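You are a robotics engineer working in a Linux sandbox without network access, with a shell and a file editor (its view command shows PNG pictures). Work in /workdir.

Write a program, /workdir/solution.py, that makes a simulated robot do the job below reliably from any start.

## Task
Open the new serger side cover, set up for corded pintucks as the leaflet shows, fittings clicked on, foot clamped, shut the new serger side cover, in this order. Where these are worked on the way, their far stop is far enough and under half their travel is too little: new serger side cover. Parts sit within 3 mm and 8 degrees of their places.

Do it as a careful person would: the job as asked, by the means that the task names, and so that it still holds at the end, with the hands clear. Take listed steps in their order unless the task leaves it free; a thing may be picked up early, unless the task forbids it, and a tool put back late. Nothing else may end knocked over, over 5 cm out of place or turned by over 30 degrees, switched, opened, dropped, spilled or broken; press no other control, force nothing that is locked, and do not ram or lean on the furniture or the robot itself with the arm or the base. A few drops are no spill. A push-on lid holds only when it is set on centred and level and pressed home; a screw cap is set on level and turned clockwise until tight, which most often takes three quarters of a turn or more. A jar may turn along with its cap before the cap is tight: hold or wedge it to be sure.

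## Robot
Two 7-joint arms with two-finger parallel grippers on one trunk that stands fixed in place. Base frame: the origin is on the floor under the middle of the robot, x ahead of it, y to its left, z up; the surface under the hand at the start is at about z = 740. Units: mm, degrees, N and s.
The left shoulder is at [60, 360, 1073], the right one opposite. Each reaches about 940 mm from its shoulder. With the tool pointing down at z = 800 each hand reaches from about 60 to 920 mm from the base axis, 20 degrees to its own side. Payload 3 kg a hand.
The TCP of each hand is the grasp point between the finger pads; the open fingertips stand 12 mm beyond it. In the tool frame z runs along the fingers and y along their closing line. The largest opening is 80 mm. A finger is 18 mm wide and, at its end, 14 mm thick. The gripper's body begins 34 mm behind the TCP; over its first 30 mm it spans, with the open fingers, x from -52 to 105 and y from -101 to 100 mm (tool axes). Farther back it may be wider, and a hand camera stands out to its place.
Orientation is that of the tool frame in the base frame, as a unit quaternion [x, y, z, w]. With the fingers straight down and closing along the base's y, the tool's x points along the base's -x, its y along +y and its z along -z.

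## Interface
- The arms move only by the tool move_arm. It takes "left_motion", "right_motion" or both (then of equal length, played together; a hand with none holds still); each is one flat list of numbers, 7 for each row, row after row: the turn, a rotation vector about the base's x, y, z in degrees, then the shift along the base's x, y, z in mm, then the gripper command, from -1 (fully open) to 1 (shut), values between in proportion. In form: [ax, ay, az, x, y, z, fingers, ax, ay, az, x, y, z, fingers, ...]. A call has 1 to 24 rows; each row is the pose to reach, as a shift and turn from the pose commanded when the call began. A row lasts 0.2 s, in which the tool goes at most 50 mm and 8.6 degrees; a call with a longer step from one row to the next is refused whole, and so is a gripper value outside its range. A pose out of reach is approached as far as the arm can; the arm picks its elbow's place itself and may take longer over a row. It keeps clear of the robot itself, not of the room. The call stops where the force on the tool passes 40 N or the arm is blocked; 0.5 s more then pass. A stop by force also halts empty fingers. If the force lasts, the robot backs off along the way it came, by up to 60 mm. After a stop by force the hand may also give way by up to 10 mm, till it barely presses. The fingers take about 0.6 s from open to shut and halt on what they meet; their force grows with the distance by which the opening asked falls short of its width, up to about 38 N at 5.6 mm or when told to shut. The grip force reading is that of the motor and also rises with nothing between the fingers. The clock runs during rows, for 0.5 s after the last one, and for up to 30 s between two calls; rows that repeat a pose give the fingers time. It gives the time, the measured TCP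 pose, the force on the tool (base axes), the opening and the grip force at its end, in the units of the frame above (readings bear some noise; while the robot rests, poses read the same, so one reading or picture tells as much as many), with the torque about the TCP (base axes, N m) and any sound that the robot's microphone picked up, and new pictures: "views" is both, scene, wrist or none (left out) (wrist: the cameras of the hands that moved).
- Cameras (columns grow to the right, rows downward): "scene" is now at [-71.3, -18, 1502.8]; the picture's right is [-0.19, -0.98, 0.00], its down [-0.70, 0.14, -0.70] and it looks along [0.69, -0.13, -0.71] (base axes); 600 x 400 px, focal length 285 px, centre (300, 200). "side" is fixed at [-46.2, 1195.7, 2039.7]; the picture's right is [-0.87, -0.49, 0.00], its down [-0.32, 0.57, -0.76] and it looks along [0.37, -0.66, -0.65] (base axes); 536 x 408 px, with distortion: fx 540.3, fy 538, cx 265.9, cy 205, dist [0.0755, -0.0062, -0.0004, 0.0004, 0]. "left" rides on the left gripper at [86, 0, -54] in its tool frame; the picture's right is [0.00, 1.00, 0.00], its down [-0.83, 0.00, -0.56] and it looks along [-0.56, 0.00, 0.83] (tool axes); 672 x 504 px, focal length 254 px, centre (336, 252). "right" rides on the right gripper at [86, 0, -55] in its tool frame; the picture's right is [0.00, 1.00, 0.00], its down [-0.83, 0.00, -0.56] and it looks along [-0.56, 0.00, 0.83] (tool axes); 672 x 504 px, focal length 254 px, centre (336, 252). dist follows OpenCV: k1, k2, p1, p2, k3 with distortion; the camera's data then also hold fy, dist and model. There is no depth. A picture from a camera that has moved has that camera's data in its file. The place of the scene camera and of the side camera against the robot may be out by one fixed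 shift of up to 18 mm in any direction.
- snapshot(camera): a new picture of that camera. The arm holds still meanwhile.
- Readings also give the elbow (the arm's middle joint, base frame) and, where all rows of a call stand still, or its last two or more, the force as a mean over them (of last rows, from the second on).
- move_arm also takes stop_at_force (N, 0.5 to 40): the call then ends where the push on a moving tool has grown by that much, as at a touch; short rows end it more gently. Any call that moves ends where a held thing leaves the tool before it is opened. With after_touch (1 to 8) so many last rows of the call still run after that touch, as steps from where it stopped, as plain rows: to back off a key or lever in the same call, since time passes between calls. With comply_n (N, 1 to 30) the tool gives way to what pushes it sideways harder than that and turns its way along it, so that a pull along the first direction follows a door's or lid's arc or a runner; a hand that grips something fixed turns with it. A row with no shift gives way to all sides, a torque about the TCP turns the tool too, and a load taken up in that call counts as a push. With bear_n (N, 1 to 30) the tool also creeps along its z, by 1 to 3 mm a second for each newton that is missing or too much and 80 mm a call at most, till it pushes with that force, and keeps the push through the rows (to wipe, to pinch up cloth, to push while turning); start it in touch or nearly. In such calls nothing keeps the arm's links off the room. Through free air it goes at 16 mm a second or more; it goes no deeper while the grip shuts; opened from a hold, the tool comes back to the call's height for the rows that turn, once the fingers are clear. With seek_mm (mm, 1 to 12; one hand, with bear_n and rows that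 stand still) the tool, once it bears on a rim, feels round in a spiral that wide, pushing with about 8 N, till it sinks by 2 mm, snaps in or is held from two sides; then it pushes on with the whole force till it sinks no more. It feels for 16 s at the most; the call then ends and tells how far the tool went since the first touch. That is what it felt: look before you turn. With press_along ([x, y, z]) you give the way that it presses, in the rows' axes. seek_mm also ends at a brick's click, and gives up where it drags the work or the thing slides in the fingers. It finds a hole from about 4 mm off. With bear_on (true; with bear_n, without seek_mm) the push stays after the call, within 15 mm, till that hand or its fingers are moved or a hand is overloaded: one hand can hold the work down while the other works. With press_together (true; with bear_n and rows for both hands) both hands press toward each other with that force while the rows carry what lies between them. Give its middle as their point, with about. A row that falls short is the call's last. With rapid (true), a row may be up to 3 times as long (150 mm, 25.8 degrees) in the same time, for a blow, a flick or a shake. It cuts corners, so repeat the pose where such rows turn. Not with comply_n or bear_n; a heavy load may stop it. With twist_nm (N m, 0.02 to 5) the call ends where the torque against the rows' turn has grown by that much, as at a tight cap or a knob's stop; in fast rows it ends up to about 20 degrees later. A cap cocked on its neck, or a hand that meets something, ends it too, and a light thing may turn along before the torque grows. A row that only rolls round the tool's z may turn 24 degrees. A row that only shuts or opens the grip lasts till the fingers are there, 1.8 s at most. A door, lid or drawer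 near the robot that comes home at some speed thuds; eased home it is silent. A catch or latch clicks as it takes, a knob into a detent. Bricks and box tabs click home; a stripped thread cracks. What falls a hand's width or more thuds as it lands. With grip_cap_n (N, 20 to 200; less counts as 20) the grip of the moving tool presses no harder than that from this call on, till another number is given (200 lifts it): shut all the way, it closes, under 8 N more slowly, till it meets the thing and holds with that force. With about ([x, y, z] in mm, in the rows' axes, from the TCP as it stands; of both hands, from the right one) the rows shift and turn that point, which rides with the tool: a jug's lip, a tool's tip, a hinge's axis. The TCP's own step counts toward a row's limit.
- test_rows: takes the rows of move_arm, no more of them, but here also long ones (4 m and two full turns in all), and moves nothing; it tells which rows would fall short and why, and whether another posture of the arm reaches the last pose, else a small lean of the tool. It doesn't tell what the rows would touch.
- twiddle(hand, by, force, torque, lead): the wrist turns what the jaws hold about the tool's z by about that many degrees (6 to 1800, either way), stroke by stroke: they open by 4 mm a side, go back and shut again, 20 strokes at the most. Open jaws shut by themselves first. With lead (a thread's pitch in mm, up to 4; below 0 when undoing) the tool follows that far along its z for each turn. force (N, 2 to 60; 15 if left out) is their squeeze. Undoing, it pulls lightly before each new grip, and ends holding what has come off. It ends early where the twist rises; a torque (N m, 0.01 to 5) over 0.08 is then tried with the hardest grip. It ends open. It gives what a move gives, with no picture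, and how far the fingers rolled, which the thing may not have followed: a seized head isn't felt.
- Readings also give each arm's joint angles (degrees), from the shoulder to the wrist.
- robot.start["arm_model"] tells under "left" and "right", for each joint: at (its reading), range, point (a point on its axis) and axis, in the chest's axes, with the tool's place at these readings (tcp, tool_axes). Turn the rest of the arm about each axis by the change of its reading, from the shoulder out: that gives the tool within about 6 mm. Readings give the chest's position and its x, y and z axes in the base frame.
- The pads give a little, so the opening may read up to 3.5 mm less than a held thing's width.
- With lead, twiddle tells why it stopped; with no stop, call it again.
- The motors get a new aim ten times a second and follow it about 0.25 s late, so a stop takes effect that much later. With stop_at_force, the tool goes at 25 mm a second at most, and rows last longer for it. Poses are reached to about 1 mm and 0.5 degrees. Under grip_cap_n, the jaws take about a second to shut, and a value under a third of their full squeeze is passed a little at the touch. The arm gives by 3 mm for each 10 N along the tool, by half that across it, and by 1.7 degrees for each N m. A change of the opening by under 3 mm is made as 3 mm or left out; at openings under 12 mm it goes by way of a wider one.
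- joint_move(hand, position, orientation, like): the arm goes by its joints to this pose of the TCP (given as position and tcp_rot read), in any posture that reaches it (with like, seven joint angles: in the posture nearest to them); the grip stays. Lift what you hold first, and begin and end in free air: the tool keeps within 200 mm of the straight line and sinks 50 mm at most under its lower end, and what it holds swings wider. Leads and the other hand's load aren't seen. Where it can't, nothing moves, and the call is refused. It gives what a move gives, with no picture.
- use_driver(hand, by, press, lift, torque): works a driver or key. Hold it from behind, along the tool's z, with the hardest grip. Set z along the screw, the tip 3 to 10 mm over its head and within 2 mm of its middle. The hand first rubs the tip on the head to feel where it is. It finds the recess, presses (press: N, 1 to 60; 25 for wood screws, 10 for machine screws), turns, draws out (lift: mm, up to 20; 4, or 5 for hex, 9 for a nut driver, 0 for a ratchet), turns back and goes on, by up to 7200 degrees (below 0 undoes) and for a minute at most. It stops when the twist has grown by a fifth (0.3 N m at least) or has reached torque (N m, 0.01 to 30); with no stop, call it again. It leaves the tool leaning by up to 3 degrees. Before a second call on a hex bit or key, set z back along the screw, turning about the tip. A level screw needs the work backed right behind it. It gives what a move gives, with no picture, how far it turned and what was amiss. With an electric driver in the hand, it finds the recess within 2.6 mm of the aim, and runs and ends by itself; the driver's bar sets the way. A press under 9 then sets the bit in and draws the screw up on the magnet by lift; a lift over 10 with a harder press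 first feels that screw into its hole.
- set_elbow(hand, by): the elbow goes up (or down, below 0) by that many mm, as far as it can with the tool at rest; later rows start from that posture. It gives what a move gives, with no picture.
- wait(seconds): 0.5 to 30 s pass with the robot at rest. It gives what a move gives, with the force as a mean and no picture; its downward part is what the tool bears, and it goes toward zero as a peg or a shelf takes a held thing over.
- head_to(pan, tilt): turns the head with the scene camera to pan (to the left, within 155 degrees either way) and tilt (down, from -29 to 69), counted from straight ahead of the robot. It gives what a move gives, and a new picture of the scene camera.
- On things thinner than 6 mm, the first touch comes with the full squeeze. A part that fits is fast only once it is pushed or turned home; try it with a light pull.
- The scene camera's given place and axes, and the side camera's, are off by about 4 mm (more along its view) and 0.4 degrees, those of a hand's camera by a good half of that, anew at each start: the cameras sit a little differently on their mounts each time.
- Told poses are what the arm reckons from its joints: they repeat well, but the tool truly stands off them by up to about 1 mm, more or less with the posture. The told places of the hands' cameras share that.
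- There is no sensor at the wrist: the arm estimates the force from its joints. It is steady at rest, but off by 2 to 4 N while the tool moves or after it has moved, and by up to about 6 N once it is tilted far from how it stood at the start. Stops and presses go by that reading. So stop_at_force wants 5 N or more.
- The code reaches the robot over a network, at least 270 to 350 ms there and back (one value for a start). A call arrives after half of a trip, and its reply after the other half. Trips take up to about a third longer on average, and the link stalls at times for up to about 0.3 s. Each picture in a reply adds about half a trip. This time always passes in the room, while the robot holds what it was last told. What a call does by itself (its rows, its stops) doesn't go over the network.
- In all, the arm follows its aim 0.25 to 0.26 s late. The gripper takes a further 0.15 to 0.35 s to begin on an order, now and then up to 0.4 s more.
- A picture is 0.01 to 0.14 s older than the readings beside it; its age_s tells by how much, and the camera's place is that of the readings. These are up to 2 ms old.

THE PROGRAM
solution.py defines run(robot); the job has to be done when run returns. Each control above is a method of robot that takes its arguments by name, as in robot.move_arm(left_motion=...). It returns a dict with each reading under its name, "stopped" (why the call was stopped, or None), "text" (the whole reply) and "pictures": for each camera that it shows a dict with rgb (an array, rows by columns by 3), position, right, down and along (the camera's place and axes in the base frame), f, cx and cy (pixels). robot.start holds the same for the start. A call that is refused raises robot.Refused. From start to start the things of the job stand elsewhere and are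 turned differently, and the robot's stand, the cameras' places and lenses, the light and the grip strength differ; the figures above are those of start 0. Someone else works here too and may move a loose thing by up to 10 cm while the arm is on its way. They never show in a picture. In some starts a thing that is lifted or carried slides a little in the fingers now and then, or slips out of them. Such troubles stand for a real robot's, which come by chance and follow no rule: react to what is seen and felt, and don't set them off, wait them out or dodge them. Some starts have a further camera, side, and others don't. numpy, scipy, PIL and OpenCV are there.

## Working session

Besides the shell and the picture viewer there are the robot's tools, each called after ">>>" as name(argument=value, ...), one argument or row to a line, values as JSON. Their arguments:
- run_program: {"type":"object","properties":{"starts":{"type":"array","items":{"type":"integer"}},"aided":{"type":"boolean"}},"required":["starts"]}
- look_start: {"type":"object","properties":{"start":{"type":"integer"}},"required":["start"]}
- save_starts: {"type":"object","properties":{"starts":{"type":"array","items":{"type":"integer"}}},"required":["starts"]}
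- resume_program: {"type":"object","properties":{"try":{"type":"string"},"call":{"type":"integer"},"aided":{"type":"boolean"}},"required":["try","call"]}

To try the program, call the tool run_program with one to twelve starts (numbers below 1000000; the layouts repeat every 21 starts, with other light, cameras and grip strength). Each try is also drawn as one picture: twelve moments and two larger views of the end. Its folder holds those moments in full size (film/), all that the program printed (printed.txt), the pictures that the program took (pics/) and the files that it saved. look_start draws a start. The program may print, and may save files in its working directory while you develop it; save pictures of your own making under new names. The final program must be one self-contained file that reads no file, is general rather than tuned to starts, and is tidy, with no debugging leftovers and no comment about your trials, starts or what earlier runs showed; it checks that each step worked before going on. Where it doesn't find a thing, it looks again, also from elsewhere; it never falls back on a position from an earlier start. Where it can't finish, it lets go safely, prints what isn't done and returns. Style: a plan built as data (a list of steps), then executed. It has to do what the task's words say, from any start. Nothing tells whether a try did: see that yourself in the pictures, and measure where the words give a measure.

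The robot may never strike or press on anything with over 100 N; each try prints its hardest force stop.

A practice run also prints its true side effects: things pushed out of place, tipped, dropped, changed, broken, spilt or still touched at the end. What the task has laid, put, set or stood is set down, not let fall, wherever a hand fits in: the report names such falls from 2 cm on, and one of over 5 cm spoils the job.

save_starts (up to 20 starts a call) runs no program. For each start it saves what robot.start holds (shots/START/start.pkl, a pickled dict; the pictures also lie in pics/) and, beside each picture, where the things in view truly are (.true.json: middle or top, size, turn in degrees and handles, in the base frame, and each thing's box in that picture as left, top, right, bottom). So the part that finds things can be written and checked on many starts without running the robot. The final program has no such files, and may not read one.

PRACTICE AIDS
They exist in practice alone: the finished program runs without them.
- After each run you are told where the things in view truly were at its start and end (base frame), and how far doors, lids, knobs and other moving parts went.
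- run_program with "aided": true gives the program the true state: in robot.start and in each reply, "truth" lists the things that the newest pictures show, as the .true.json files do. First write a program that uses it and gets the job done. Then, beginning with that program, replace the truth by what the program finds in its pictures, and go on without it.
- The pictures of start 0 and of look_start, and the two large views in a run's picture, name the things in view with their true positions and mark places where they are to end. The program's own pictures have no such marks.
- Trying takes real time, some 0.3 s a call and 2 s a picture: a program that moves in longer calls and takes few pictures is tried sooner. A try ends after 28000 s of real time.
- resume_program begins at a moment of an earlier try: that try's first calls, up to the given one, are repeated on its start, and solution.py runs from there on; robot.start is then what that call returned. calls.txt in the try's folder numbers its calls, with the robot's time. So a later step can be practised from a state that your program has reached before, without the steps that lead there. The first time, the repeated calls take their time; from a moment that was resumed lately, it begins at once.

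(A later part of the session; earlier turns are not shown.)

```bash
cd /workdir && ls && cat mk.sh && wc -l src/*.py && diff -r src /tmp/src_057 | head -120
```

```text
__pycache__
ba.py
built.py
cal0_left.npy
cal0_right.npy
dev.py
devtail.py
e1.py
e2.py
e3.py
e4.py
e_tmp.py
ed.py
exp
geo.py
lay.py
lg.sh
mk.sh
mont.py
ortho.py
pics
rs.sh
runinfo.sh
runs
shots
solution.py
src
start0
t2.py
t_bar.py
t_bed.py
t_bed2.py
t_bench.py
t_cache.py
t_cal.py
t_choose.py
t_close.py
t_col.py
t_dbg.py
t_dbg2.py
t_drop.py
t_fin.py
t_find.py
t_fit.py
t_fixed.py
t_foot.py
t_hold.py
t_ik.py
t_lay.py
t_lie.py
t_lint.py
t_low.py
t_mach.py
t_mouth.py
t_near.py
t_pad.py
t_pl.py
t_place.py
t_plb.py
t_plc.py
t_plv.py
t_run.py
t_self.py
t_shape.py
t_sim.py
t_slips.py
t_stage.py
t_stand.py
t_state.py
t_survey.py
t_tmp.py
t_var.py
v
xlib.py
#!/bin/bash
cd /workdir; if [ "$1" = final ]; then cat src/*.py > solution.py; else cat src/*.py devtail.py > solution.py; fi; python -m py_compile solution.py && python -m pyflakes solution.py 2>/dev/null | head; wc -l solution.py
   162 src/a_math.py
   146 src/b_body.py
   103 src/c_scene.py
   321 src/d_hand.py
   105 src/e_eye.py
   209 src/f_fit.py
    63 src/f_mount.py
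   208 src/g_parts.py
   312 src/h_bench.py
   194 src/i_stance.py
   354 src/j_work.py
   317 src/k_job.py
  2494 total
diff -r src/f_mount.py /tmp/src_057/f_mount.py
39c39
<     still.pose = HAND_CAMERA @ Pose((0, 0, 0), hand.correction.R)
---
>     still.pose = HAND_CAMERA @ hand.correction
41,44c41,43
<     starts = [Pose(by) for by in itertools.product((0, -4, 4), repeat=3)]
<     score, seen = best_fit([still], Shape(edges=np.vstack([pad, pad * (1, -1, 1)])), starts, (5, 5, 5, 0, 0, 0),
<                            reaches=(8, 4, 2, 2))
<     return -seen.p @ HAND_CAMERA.R if score > 0.85 else None
---
>     seen, shares = fit([still], Shape(edges=np.vstack([pad, pad * (1, -1, 1)])), ORIGIN, (5, 5, 5, 0, 0, 0),
>                        reaches=(8, 4, 2, 2))
>     return hand.correction.p - seen.p @ HAND_CAMERA.R if support(shares) > 0.6 else None
```

```bash
cd /workdir && cat src/d_hand.py
```

```text
# ---------------------------------------------------------------- moving

OPEN, FREE = 80.0, 16.0
NO_LOAD = np.empty((0, 4))
HOMES = {"left": (400, 380, 1250), "right": (400, -450, 1250)}
HEAD = Block((-250, -130, 0), (20, 100, 1650))
Step = collections.namedtuple("Step", "pose posture room")


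def wanted_room(at_end, shifts):
    """The clearance to keep on a way, at shifts from one of its ends."""
    return np.minimum(22.0, at_end - 2 + 0.12 * np.linalg.norm(shifts, axis=-1))


class Hand:
    """One arm with its gripper and its camera."""

    def __init__(self, rig, side):
        start = rig.robot.start
        self.rig, self.side = rig, side
        chest = Pose(start["chest position"], np.array(start["chest axes"], float).T)
        self.chain = Chain(start["arm_model"][side], chest)
        self.middle = 55.0 * self.chain.handed
        self.opening, self.load = OPEN, NO_LOAD
        self.correction = ORIGIN
        self.read(start)
        self.aim = self.pose
        self.home = Pose(HOMES[side], pointing(0, 0))
        self.rest = min(self.chain.reaching(self.home), key=self.chain.strain)

    def read(self, reply):
        def reading(name):
            return np.array(reply[f"{self.side}_{name}"], float)
        self.pose = Pose(reading("position"), Rotation.from_quat(reading("tcp_rot")).as_matrix())
        self.joints, self.force = reading("joint angles"), reading("contact_force")
        self.gap = float(reading("finger_gap"))

    def is_loaded(self):
        return self.load is not NO_LOAD

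    def balls(self):
        """The hand and what it holds, in the tool's frame."""
        return np.vstack([hand_balls(max(self.gap, self.opening)), self.load])

    def bulk(self):
        """The whole arm as something for the other one to keep away from."""
        hand = np.vstack([ball_line((0, -70, -55), (0, 70, -55), 62, 3), [(0, 0, -15, 55), (80, 0, -65, 48)],
                          ball_line((0, 0, -130), (0, 0, -230), 75, 3)])
        links = self.chain.balls(self.joints) + (0, 0, 0, 20)
        return Balls(np.vstack([carried(np.vstack([hand, self.load]), self.pose), links]))

    def hand_room(self, solids, poses):
        own = self.balls()
        return clearance([*solids, HEAD], [carried(own, pose) for pose in poses])

    def links_room(self, solids, postures):
        return np.minimum(clearance([*solids, HEAD], self.chain.balls(postures)) - 4, self.chain.fold_room(postures))

    def postures_for(self, solids, way, postures=None):
        """Postures in which the arm can begin a way, the best first: (merit, clearance on the way, posture)."""
        rows = self.chain.follow(sweep(way), self.chain.reaching(way[0]) if postures is None else postures)
        if not len(rows):
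            return []
        rooms = self.links_room(solids, rows).min(1)
        swings = np.abs(np.diff(rows, axis=1)).max((1, 2), initial=10)
        merits = np.minimum(rooms, 12) / 16 + np.minimum(rooms, 30) / 150 - self.chain.strain(rows).max(1) - swings / 30
        return [(merits[k], rooms[k], rows[k, 0]) for k in np.argsort(-merits) if rooms[k] > 1]

    def arm_room(self, solids, way):
        """The clearance of the arm along a way, in its best posture; that of an awkward one counts for less."""
        return next((min(room, max(12 + 6 * merit, 2)) for merit, room, _ in self.postures_for(solids, way)), -1.0)

    def eased(self, poses):
        """The same poses, with more in between wherever a joint has to swing far."""
        posture = self.joints[None]
        for a, b in zip([self.aim, *poses], poses):
            before, (posture, _) = posture, self.chain.solve(b, posture)
            yield from between(a, b, 50, 8.5, min(int(np.abs(posture - before).max() / 12) + 1, 8))

    def play(self, poses, **options):
        """Goes through the poses, a row each. False if the arm was stopped on the way."""
        command = float(np.clip(1 - self.opening / 40, -1, 1))
        poses, views = list(self.eased(poses)), options.pop("views", None)
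        for first in range(0, len(poses), 24):
            part = poses[first:first + 24]
            rows = [float(x) for pose in part
                    for x in (*rotation_vector(pose.R @ self.aim.R.T), *(pose.p - self.aim.p), command)]
            if views and first + 24 >= len(poses):
                options["views"] = views
            self.rig.call("move_arm", **{f"{self.side}_motion": rows}, **options)
            if self.rig.halt:
                return False
            self.aim = part[-1]
        return True

    def go(self, *way, step=25.0, pause=True, **options):
        """Goes straight from pose to pose, pausing for a row at each or only at the last."""
        legs = [between(a, b, step) + [b] * (pause or b is way[-1]) for a, b in zip((self.aim, *way), way)]
        return self.play(sum(legs, []), **options)

    def must_go(self, *way, **options):
        if not self.go(*way, **options):
            raise Trouble(f"the {self.side} hand was stopped: {self.rig.halt}")

    def go_exactly(self, goal, **options):
        """Goes to a pose in free air, and then takes out what it has missed by."""
        self.must_go(goal, **options)
        self.aim = self.pose
        if np.linalg.norm(self.pose.p - goal.p) > 0.3:
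            self.must_go(goal)
            self.aim = self.pose

    def touch(self, goal, step=4.0, force=6.0, near=5.0):
        """Goes toward the goal till it meets something, again and harder unless near. Returns how far short it is."""
        short = np.inf
        for more in (0, 3, 6, 6):
            stopped = not self.go(goal, step=step, stop_at_force=force + more)
            before, short = short, np.linalg.norm(goal.p - self.pose.p)
            if not stopped or short < near or before - short < 1:
                break
        return short

    def press(self, limit=36.0):
        """Pushes down a little at a time, till something snaps home. False if nothing does."""
        start, heard = self.aim, len(self.rig.sounds)
        for _ in range(10):
            if not self.go(self.aim.shifted(-2.5 * Z), step=1.3) or self.force[2] > limit or self.rig.heard(heard):
                break
        self.go(Pose(self.pose.p, start.R))
        return self.rig.heard(heard)

    def grip(self, opening):
        self.opening = opening
        self.play([self.aim] * 2)

    def look(self):
        self.play([self.aim], views="wrist")
        return View(self, self.rig.reply["pictures"][self.side])

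    def steps_along(self, solids, poses, posture, least):
        """Steps through a row of poses from a posture, as far as the arm gets with at least these clearances."""
        steps = []
        for pose, room, need in zip(poses, self.hand_room(solids, poses), np.broadcast_to(least, len(poses))):
            rows = self.chain.follow([pose], posture) if steps else posture[None, None]
            if room < need or not len(rows) or len(steps) > 2 and self.links_room(solids, rows[0, 0]) < 1:
                break
            posture = rows[0, 0]
            steps.append(Step(pose, posture, room))
        return steps

    def exits(self, solids, pose, posture, toward):
        """Rows of steps from a pose up into free air, straight or first aside; with a load, also far toward a point."""
        own = carried(self.balls(), pose)
        here = clearance(solids, own)

        def merit(aside):
            shifts = shifts_along([aside, aside + 180 * Z])
            lack = (wanted_room(here, shifts) - clearance(solids, swept(own, shifts))).max()
            return -max(lack, 0) - 0.02 * np.linalg.norm(aside)

        def rows(asides):
            for aside in asides:
                turning = pose.shifted(aside)
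                poses = sweep([pose, turning, turning.shifted(max(1330 - turning.p[2], 0) * Z)])
                least = np.minimum(wanted_room(here, np.array([other.p for other in poses]) - pose.p), 5)
                steps = self.steps_along(solids, poses, posture, least)
                if any(step.room > FREE for step in steps):
                    yield steps
        near = sorted([0 * Z, *rings((30, 10), (70, 20), (130, 30), count=8)], key=merit, reverse=True)[:8]
        far = sorted(rings((280, 30), count=36), key=lambda by: np.linalg.norm(pose.p + by - toward))
        far = sorted(far[:12 * self.is_loaded()], key=lambda by: self.hazard(pose.p + by) - merit(by))[:3]
        return [*itertools.islice(rows(near), 3), *itertools.islice(rows(far), 1)]

    def hazard(self, places):
        """What a length of way counts at places: with a load, more where it is high up or near the table's edge."""
        above, beyond = places[..., 2] - TABLE - 100, self.rig.table_edge + 80 - places[..., 0]
        return 1 + (np.maximum(above, 0) / 60 + np.maximum(beyond, 0) / 10) * self.is_loaded()

    def toll(self, steps):
        """The length of a way; stretches close to things count for more."""
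        places, rooms = np.array([step.pose.p for step in steps]), np.array([step.room for step in steps])
        weights = self.hazard(places) + np.maximum(1.5 - rooms / 25, 0)
        return np.linalg.norm(np.diff(places, axis=0), axis=1) @ weights[1:]

    def swing(self, solids, start, end):
        """The steps by which the joints go evenly from one posture to another, if that is well clear of everything."""
        postures = np.linspace(start, end, int(np.abs(end - start).max() / 2) + 2)
        links, poses = self.links_room(solids, postures), self.chain.poses(postures)
        if links.min() < min(FREE, links[0] - 1, links[-1] - 1) or self.hand_room(solids, poses[-1:0:-5]).min() < FREE:
            return []
        rooms = self.hand_room(solids, poses)
        return [Step(*step) for step in zip(poses, postures, rooms)] if rooms[1:].min() > FREE else []

    def stopovers(self, solids, leaving, coming, count=320):
        """Postures in free air, strewn at random between two sets of postures and the posture of rest."""
        a, b = CHANCE.choice(leaving, count), CHANCE.choice(coming, count)
        a[::4], b[1::4] = self.rest, self.rest
        strewn = a + (b - a) * CHANCE.random((count, 1)) + CHANCE.normal(0, 25, (count, 7)) * CHANCE.random((count, 1))
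        strewn = np.clip(strewn, self.chain.low + 8, self.chain.high - 8)
        poses = self.chain.poses(strewn)
        rooms = np.minimum(self.links_room(solids, strewn), self.hand_room(solids, poses))
        modest = [pose.p[0] > 300 and pose.p[2] < 1400 and pose.R[2, 2] < 0.2 for pose in poses]
        return strewn[(rooms > 1.5 * FREE) & modest]

    def across(self, solids, outs, backs):
        """The shortest route that leaves by one of the exits and comes in by another, or None.

        A swing from posture to posture is tested once it is part of the shortest route that is left;
        where one fails, the untested ones that are like it become less promising.
        """
        leaving, coming = ([steps[:k + 1] for steps in exits
                            for k in np.flatnonzero([step.room > FREE for step in steps])[::3]]
                           for exits in (outs, backs))
        gates = [[way[-1].posture for way in ways] for ways in (leaving, coming)]
        postures = np.vstack([*gates, self.rest, self.stopovers(solids, *gates)])
        places, turned = self.chain.forward(postures)[0], postures * (2, 2, 2, 2, 0.6, 1, 0.6)
        efforts, source, swings = distance_matrix(turned, turned), len(postures), {}
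        tolls = (0.4 + self.hazard((places[:, None] + places) / 2)) * distance_matrix(places, places)
        costs, untested = np.pad(60 + efforts + tolls, (0, 2)), np.ones_like(efforts)
        costs[source, :len(leaving)] = [1 + self.toll(way) for way in leaving]
        costs[len(leaving):len(leaving + coming), source + 1] = [1 + self.toll(way) for way in coming]
        while len(swings) < 600:
            _, before = dijkstra(costs, indices=source, return_predecessors=True)
            path = [before[source + 1]]
            while path[0] >= 0 and before[path[0]] != source:
                path.insert(0, before[path[0]])
            if path[0] < 0:
                break
            pairs = list(zip(path, path[1:]))
            if all(pair in swings for pair in pairs):
                middle = [step for pair in pairs for step in swings[pair][1:]]
                return leaving[path[0]] + middle[:-1] + coming[path[-1] - len(leaving)][::-1]
            for a, b in sorted(set(pairs) - set(swings)):
                swings[a, b], untested[a, b] = self.swing(solids, postures[a], postures[b]), 0
                costs[a, b] = 60 + efforts[a, b] + self.toll(swings[a, b]) if swings[a, b] else 0
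                if not swings[a, b]:
                    costs[:source, :source] += 40 * untested * np.outer(*np.exp(-efforts[[a, b]] / 80))
        return None

    def plan(self, solids, goal, then=()):
        """The steps of a route to the goal, in a posture in which the poses after it can be reached; or None."""
        ends = self.hand_room(solids, [self.aim, goal])
        choices = self.postures_for(solids, [goal, *then]) if ends[1] > 2 else []
        if not choices:
            return None
        poses = sweep([self.aim, goal])
        places = np.array([pose.p for pose in poses])
        wanted = np.minimum(wanted_room(ends[0], places - self.aim.p), wanted_room(ends[1], places - goal.p))
        straight = self.steps_along(solids, poses, self.joints, wanted - 1)
        onward = len(straight) == len(poses) and self.postures_for(solids, [goal, *then], straight[-1].posture)
        if onward and onward[0][0] > choices[0][0] - 0.15:
            return straight
        tried, outs = [], self.exits(solids, self.aim, self.joints, goal.p)
        choices.sort(key=lambda choice: np.linalg.norm(choice[2] - self.joints) / 1200 - choice[0])
        for _, _, posture in choices:
            if outs and len(tried) < 3 and all(np.abs(posture - other).max() > 30 for other in tried):
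                tried.append(posture)
                backs = self.exits(solids, goal, posture, self.aim.p)
                if route := backs and self.across(solids, outs, backs):
                    return route
        return straight if onward else None

    def hop(self, step):
        """Goes to a step by its joints. False if the robot knows no such way."""
        try:
            self.rig.call("joint_move", hand=self.side, position=step.pose.p.tolist(), like=step.posture.tolist(),
                          orientation=Rotation.from_matrix(step.pose.R).as_quat().tolist())
        except Refusal:
            return False
        if self.rig.halt:
            raise Trouble(f"the {self.side} hand was stopped: {self.rig.halt}")
        self.aim = step.pose
        return True

    def take_route(self, solids, route):
        """Goes by its joints where it is in free air, so that the elbow is under control; elsewhere by slow rows."""
        for free, stretch in itertools.groupby(route[1:], key=lambda step: step.room > FREE):
            steps = list(stretch)
            if not free:
                self.must_go(*(step.pose for step in steps), step=12, pause=False)
            while free and steps:
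                near = np.cumprod([np.abs(step.posture - self.joints).max() < 60 for step in steps]).sum()
                clear = (k for k in range(near - 1, -1, -2) if self.swing(solids, self.joints, steps[k].posture))
                k = next((k for k in itertools.islice(clear, 0, 9, 3) if self.hop(steps[k])), None)
                if k is None:
                    k = min(3, len(steps) - 1)
                    self.must_go(*(step.pose for step in steps[:k + 1]), step=12, pause=False)
                steps = steps[k + 1:]
        self.aim = self.pose


class Rig:
    """The robot: it keeps both hands' readings, and what was last heard, up to date."""

    def __init__(self, robot):
        self.robot, self.reply, self.sounds, self.halt, self.table_edge = robot, robot.start, [], None, 0.0
        self.left, self.right = Hand(self, "left"), Hand(self, "right")

    def call(self, control, **arguments):
        try:
            self.reply = getattr(self.robot, control)(**arguments)
        except self.robot.Refused as refusal:
            raise Refusal(f"{control} was refused: {refusal}") from None
        lines = self.reply["text"].splitlines()
        self.sounds += [line for line in lines if line.startswith("heard")]
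        self.halt = self.reply["stopped"] or next((line for line in lines if "out of reach" in line), None)
        for hand in (self.left, self.right):
            if f"{hand.side}_position" in self.reply:
                hand.read(self.reply)
            if self.halt:
                hand.aim = hand.pose
        if self.halt and "left the tool" in self.halt:
            self.left.load = self.right.load = NO_LOAD
            raise Trouble("what was gripped has slipped out of the fingers")
        return self.reply

    def heard(self, since):
        """Whether something has clicked or snapped, and not popped off again, since that many sounds were heard."""
        return re.findall("click|snap|pop", " ".join(["pop", *self.sounds[since:]]))[-1] != "pop"
```

```bash
cd /workdir && cat src/f_mount.py && cat devtail.py && cat t_run.py && cat t_pad.py
```

```text
# ---------------------------------------------------------------- how the cameras sit on the hands

PAD_EDGES = np.array([[(9, 1, 8.8), (9, 8, 8.8)], [(9, 9.35, 7), (9, 9.35, -4)],
                      [(7, 9.35, -5.15), (-7, 9.35, -5.15)], [(-9, 1, -5.85), (-9, 8, -5.85)]])


def matches(views):
    """Pixels that show the same spots, for each pair of views that share enough of them."""
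    sift, matcher = cv2.SIFT_create(1500, contrastThreshold=0.015, enable_precise_upscale=True), cv2.BFMatcher()
    features, found = [], []
    for view in views:
        spots, codes = sift.detectAndCompute(cv2.cvtColor(view.raw, cv2.COLOR_RGB2GRAY), np.uint8(view.clear))
        if len(spots) > 8:
            features.append((view, np.array([spot.pt for spot in spots]), codes))
    for (a, spots_a, codes_a), (b, spots_b, codes_b) in itertools.combinations(features, 2):
        pairs = np.array([(best.queryIdx, best.trainIdx) for best, second in matcher.knnMatch(codes_a, codes_b, k=2)
                          if best.distance < 0.75 * second.distance], int).reshape(-1, 2)
        here, there = spots_a[pairs[:, 0]], spots_b[pairs[:, 1]]
        near = np.abs(passing(a, here, b, there)) < 4
        if near.sum() >= 6 and np.linalg.norm(a.pose.p - b.pose.p) > 25:
            found.append((a, here[near], b, there[near]))
    return found


def passing(a, here, b, there):
    """By how many pixels the rays of two views miss each other."""
    base, rays_a, rays_b = b.pose.p - a.pose.p, a.rays(here), b.rays(there)
    spread = np.sum(np.cross(base, rays_a) ** 2 + np.cross(base, rays_b) ** 2, 1)
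    return a.focal * np.cross(rays_a, rays_b) @ base / np.sqrt(spread + 1e-9)


def shift_by_fingers(hand, views):
    """Where the camera sits, going by the edges of the open fingers' pads in its views."""
    own = [view for view in views if view.hand is hand]
    still = copy.copy(own[0])
    still.raw, still.clear = np.uint8(np.median([view.raw for view in own], axis=0)), np.ones_like(still.clear)
    still.pose = HAND_CAMERA @ Pose((0, 0, 0), hand.correction.R)
    pad = PAD_EDGES + (0, still.gap / 2, 0)
    starts = [Pose(by) for by in itertools.product((0, -4, 4), repeat=3)]
    score, seen = best_fit([still], Shape(edges=np.vstack([pad, pad * (1, -1, 1)])), starts, (5, 5, 5, 0, 0, 0),
                           reaches=(8, 4, 2, 2))
    return -seen.p @ HAND_CAMERA.R if score > 0.85 else None


def calibrate(hands, views):
    """Finds how each camera sits on its hand. Returns the matches that it went by."""
    found, shifts = matches(views), [None] * len(hands)

    def misses(x):
        for hand, shift, six in zip(hands, shifts, x.reshape(-1, 6)):
            hand.correction = Pose(six[:3] if shift is None else shift, from_vector(six[3:] / 10))
        for view in views:
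            view.pose = view.told @ view.hand.correction
        return np.concatenate([x * 0.1] + [passing(*match) for match in found])
    x = np.zeros(6 * len(hands))
    for _ in range(2):
        x = least_squares(misses, x, loss="cauchy", f_scale=0.3).x
        misses(x)
        shifts = [shift_by_fingers(hand, views) for hand in hands]
    misses(x)
    return found


# ---- dev logging
import pickle as _pickle, time as _time, traceback as _tb, builtins as _b
_LOG=open('log.txt','w');_VIEWS=[];_S={'n':0,'job':None}
def _r(x,n=1): return np.round(np.asarray(x,float),n).tolist()
def _log(*a):
    j=_S['job'];_b.print(f"[{_S['n']} t{j.rig.reply.get('time',0):.0f}]" if j else '',*a,file=_LOG,flush=True)
def print(*a):
    _log('#####',*a)
    if not str(a[0]).startswith('done'): _b.print(f"[{_S['n']}]",*a)
    import sys
    e=sys.exc_info()[1]
    if e is not None and not isinstance(e,Trouble): _b.print('BUG',_tb.format_exc()[-500:]);_log('BUG',_tb.format_exc())
def tilt_of(R): return math.degrees(math.atan2(-R[2, 0], -R[2, 2]))
Hand.azimuth=lambda self,R: self.middle + wrapped(heading(R[:, 1]) - 90.0 - self.middle)
def _loc(p):
    F=_S['job'].bench.serger
    return _r(F.local(p) if F else p)
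def _pp(P):
    if P is None: return None
    F=_S['job'].bench.serger
    return f"{_loc(P.p)} yaw {wrapped(P.yaw-(F.yaw if F else 0)):.1f} lean {math.degrees(math.acos(np.clip(P.R[2,2],-1,1))):.0f}"
def _wrap(cls,name,post):
    f=getattr(cls,name)
    def g(self,*a,**k):
        t=_time.process_time();out=f(self,*a,**k);post(self,out,_time.process_time()-t,*a,**k);return out
    setattr(cls,name,g)
_call=Rig.call
def _c(self,control,**k):
    n=len(self.sounds);_S['n']+=1
    try: out=_call(self,control,**k)
    except Trouble as t:
        h=self.left if k.get('hand')=='left' else self.right;_log('  REFUSED',str(t)[:70],_r(h.pose.p,0),_r(h.joints,0),_r(k.get('position',0),0),_r(k.get('like',0),0));raise
    if self.halt or len(self.sounds)>n or control not in('move_arm','joint_move') or 'seek_mm' in k:
        h=self.left if 'left_motion' in k or k.get('hand')=='left' else self.right
        _log('  call',control,h.side,_loc(h.pose.p),'F',_r(h.force),'gap',h.gap,self.sounds[n:],(self.halt or '')[:(220 if '40 N' in (self.halt or '') else 40)],[l for l in out['text'].splitlines() if l.split(':')[0].split('_')[0].split()[0] not in('left','right','time','chest','head','stopped','heard')][:3] if 'seek_mm' in k else '')
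    return out
Rig.call=_c
def _look(h,v,t):
    _VIEWS.append(dict(n=_S['n'],side=h.side,tool=(h.pose.p,h.pose.R),gap=h.gap,truth=h.rig.reply.get('truth')));_log('  look',h.side,_loc(h.pose.p),f'az {h.azimuth(h.pose.R):.0f} tilt {tilt_of(h.pose.R):.0f} gap {h.gap}')
_wrap(Hand,'look',_look)
_wrap(Hand,'touch',lambda h,o,t,*a,**k:_log('  touch short',_r(o),_loc(h.pose.p)))
_wrap(Hand,'press',lambda h,o,t,*a,**k:_log('  press',o,_loc(h.pose.p)))
_wrap(Hand,'grip',lambda h,o,t,*a,**k:_log('  grip',a,h.gap))
_wrap(Hand,'plan',lambda h,o,t,s,g,*a,**k:(o is None or t>2) and _log('  plan',h.side,_loc(g.p),f'az {h.azimuth(g.R):.0f} tilt {tilt_of(g.R):.0f}',o and (len(o),sum(x[2]>FREE for x in o)),f'{t:.1f}s',_r(h.joints,0)))
_wrap(Worker,'set_down',lambda w,o,t,*a,**k:_log('  set_down height',_r(o)))
_wrap(Worker,'feel_in',lambda w,o,t,*a,**k:_log('  feel_in height',_r(o)))
_wrap(Bench,'find',lambda b,o,t,p,*a,**k:_log('  find',p.name,o,_pp(p.pose),f'{t:.1f}s'))
_wrap(Bench,'find_serger',lambda b,o,t,*a,**k:_log('  serger',b.serger and (_r(b.serger.p),_r(b.serger.yaw,2))))
_meas=Bench.measure
def _m(b,p,views,*a,**k):
    before=p.pose;o=_meas(b,p,views,*a,**k)
    import sys
    if sys._getframe(1).f_code.co_name!='review' or not o: _log('  measure',sys._getframe(1).f_code.co_name,p.name,o,_pp(p.pose),'by',_r(p.pose.p-before.p),_r(fit(views,p.kind.shape,p.pose,(0,)*6,reaches=(2,))[1],2))
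    return o
Bench.measure=_m
_chk=Hold.check
def _ck(h):
    s=h.pose;o=_chk(h);_VIEWS[-1]['hold']=(h.part.name,s.p,s.R)
    if h.pose is not s: _log('  SLID in hand',_r(h.pose.p-s.p),_r(rotation_vector(h.pose.R@s.R.T)))
    return o
Hold.check=_ck
_wrap(Job,'see_at_plate',lambda j,o,t,h,p:_log('  at plate',p.name,_r(o.p),_r(o.yaw)))
_wrap(Bench,'find_plate',lambda b,o,t,v:_log('  plate',_pp(b.plate)))
def _tl(R): return round(math.copysign(math.degrees(math.acos(-R[2,2])),tilt_of(R)))
_wrap(Chooser,'next_leg',lambda c,o,t,*a:_log('  move',o.part.name,o.take.hand.side,'tilt',_tl(o.take.pose.R),_tl(o.leave.pose.R),'az',round(o.take.hand.azimuth(o.take.pose.R)),round(o.take.hand.azimuth(o.leave.pose.R)),'room',round(o.take.score),round(o.leave.score),_r(o.take.loaded[0],0),o.leave.spot.ground[0],_pp(o.leave.place),'offset',_r(o.leave.spot.offset.p[2]),_r(rotation_vector(o.leave.spot.offset.R),0),f'{t:.0f}s'))
_wrap(Bench,'candidates',lambda b,o,t,p,v,pl,f=False:f and _log('  candidates',p.name,len(v),[_pp(x) for x in o[:4]],f'{t:.0f}s'))
_wrap(Hand,'take_route',lambda h,o,t,s,r:len(h.load) and _log('  carried',len(r),'top',round(max(x.pose.p[2] for x in r)),'edge',round(min(x.pose.p[0] for x in r)-h.rig.table_edge)))
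_play=Hand.play
def _p(h,poses,**k):
    q0=h.joints;q=h.chain.follow(poses,q0);q=q[0,-1] if len(q) else None
    o=_play(h,poses,**k)
    if o and (q is None or np.abs(q-h.joints).max()>4): _log('  JOINTS',h.side,len(poses),_r(q0,0),'->',_r(h.joints,0),'model',q is not None and _r(q,0))
    return o
Hand.play=_p
_wrap(Hand,'take_route',lambda h,o,t,s,r:np.abs(h.joints-r[-1].posture).max()>4 and _log('  ROUTE END',h.side,_r(h.joints,0),'planned',_r(r[-1].posture,0)))
_hi=Hold.__init__
def _hin(h,*a): _hi(h,*a);_log('  HOLD',h.part.name,h.gap)
Hold.__init__=_hin
import zlib as _z, base64 as _b64
_RESUME=None
def _flat(x):
    if isinstance(x,Pose): return ('POSE',x.p.tolist(),x.R.tolist())
    if isinstance(x,Part): return ('PART',x.name)
    if isinstance(x,Hand): return ('HAND',x.side)
    if isinstance(x,dict): return {k:_flat(v) for k,v in x.items()}
    if type(x) in (list,tuple): return type(x)(_flat(v) for v in x)
    return x
def _unflat(x,j):
    if type(x) is tuple and x and type(x[0]) is str and x[0] in('POSE','PART','HAND'): return Pose(*x[1:]) if x[0]=='POSE' else j.parts[x[1]] if x[0]=='PART' else getattr(j,x[1])
    if isinstance(x,dict): return {k:_unflat(v,j) for k,v in x.items()}
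    if type(x) in (list,tuple): return type(x)(_unflat(v,j) for v in x)
    return x
_rel=Relief.__init__
def _ri(s,cells,heights): _rel(s,cells,heights);s.heights=heights
Relief.__init__=_ri
def _save(j,title):
    b=j.bench;pick=lambda o,*no:_flat({k:v for k,v in vars(o).items() if k not in no})
    st=dict(n=_S['n'],title=title,bench=pick(b,'parts','clutter','bare'),bare=None if b.bare is None else np.uint8(np.minimum(b.bare,255)),heights=b.clutter and np.int16(b.clutter[0].heights),
            parts={k:pick(p,'kind') for k,p in j.parts.items()},hands={h.side:_flat(dict(correction=h.correction,opening=h.opening,aim=h.aim,load=h.load)) for h in (j.left,j.right)},
            first=[(v.hand.side,_flat(v.pose)) for v in j.first_views],hold=j.hold and {**pick(j.hold,'back'),'back':()},model={k:j.rig.robot.start.get(k) for k in('arm_model','chest position','chest axes')})
    open(f"state_{_S['n']}.b64",'w').write(_b64.b64encode(_z.compress(_pickle.dumps(st))).decode())
def _restore(j,st):
    vars(j.bench).update(_unflat(st['bench'],j));j.bench.bare=None if st['bare'] is None else st['bare']*1.0
    if len(st['heights']): j.bench.clutter=[Relief(grid(*REACH,10),st['heights']*1.0)]
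    for k,v in st['parts'].items(): vars(j.parts[k]).update(_unflat(v,j))
    for k,v in st['hands'].items(): vars(getattr(j,k)).update(_unflat(v,j))
    if st['hold']: j.hold=Hold.__new__(Hold);vars(j.hold).update(_unflat(st['hold'],j))
    _S['n']=st['n']
_co=carry_out
def carry_out(job,title,*a):
    if _RESUME and not _S.get('on') and title!=_RESUME['title']: return True
    _S['on']=True;_S['title']=title;_save(job,title);return _co(job,title,*a)
_rec=Job.recover
def _rc(j,*a): _save(j,_S.get('title'));return _rec(j,*a)
Job.recover=_rc
_init=Job.__init__
def _i(self,robot):
    if _RESUME: robot.start.update({k:v for k,v in _RESUME['model'].items() if k not in robot.start})
    _init(self,robot);_S['job']=self
    if _RESUME: _restore(self,_RESUME)
Job.__init__=_i
_run=run
def run(robot):
    try: _run(robot)
    except Exception: _b.print(_tb.format_exc()[-900:]);_log(_tb.format_exc())
    j=_S['job'];F=j.bench.serger;_log('front',j.bench.front,F and F.p[0]-165)
    _pickle.dump(dict(views=_VIEWS,corr={h.side:(h.correction.p,h.correction.R) for h in (j.left,j.right)},serger=F and (F.p,F.R)),open('views.pkl','wb'))
    _b.print('calls',_S['n'],'cpu',round(_time.process_time()))
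from t_fit import *
def load(run):
    """views of a full dev run, keyed by call number"""
    import re
    d=[x for x in glob.glob(f'/workdir/runs/{run}*') if os.path.isdir(x)][0]
    s=int(d.split('start')[1]);rig=Rig(Fake(s%21))
    P=pickle.load(open(d+'/views.pkl','rb'))
    for h in (rig.left,rig.right): h.correction=Pose(*P['corr'][h.side])
    fs=sorted(glob.glob(d+'/pics/*_left.png')+glob.glob(d+'/pics/*_right.png'),key=lambda f:int(os.path.basename(f).split('_')[0]))[2:]
    assert len(fs)==len(P['views']),(len(fs),len(P['views']))
    class L(dict):
        def __missing__(self,n):
            k=[i for i,v in enumerate(P['views']) if v['n']==n][0];v=P['views'][k]
            self[n]=load_view(rig,fs[k],v['gap'],Pose(*v['tool']));self[n].truth=v.get('truth');self[n].name=str(n);return self[n]
    V=L();V.ns=[v['n'] for v in P['views']]
    return rig,V,(Pose(*P['serger']) if P['serger'] else None),s
from t_run import *
import sys,time
def still_of(hand,own):
    still=copy.copy(own[0]); still.raw,still.clear=np.uint8(np.median([v.raw for v in own],axis=0)),np.ones_like(still.clear)
    return still
for d in sys.argv[1:]:
    run=os.path.basename(d)
    if not os.path.exists(d+'/views.pkl'): continue
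    try: rig,V,F,s=load(run)
    except Exception as e: continue
    line=run
    for hand in (rig.left,rig.right):
        own=[V[n] for n in V.ns[:11] if V[n].hand is hand]
        still=still_of(hand,own); still.pose=HAND_CAMERA@Pose((0,0,0),hand.correction.R)
        pad=PAD_EDGES+(0,still.gap/2,0); S=Shape(edges=np.vstack([pad,pad*(1,-1,1)]))
        res=[]
        for by in itertools.product((0,-4,4),repeat=3):
            seen,sh=fit([still],S,Pose(by),(5,5,5,0,0,0),reaches=(8,4,2,2))
            res.append((support(sh),-seen.p@HAND_CAMERA.R))
        res.sort(key=lambda r:-r[0]); best=res[0]
        second=next((r for r in res if np.linalg.norm(r[1]-best[1])>1),(0,0))
        line+=f" | {hand.side[0]} {best[0]:.2f} {np.round(best[1],1)} n{sum(np.linalg.norm(r[1]-best[1])<1 for r in res)} 2nd {second[0]:.2f} d {np.linalg.norm(best[1]-hand.correction.p):.1f}"
    print(line,flush=True)
```

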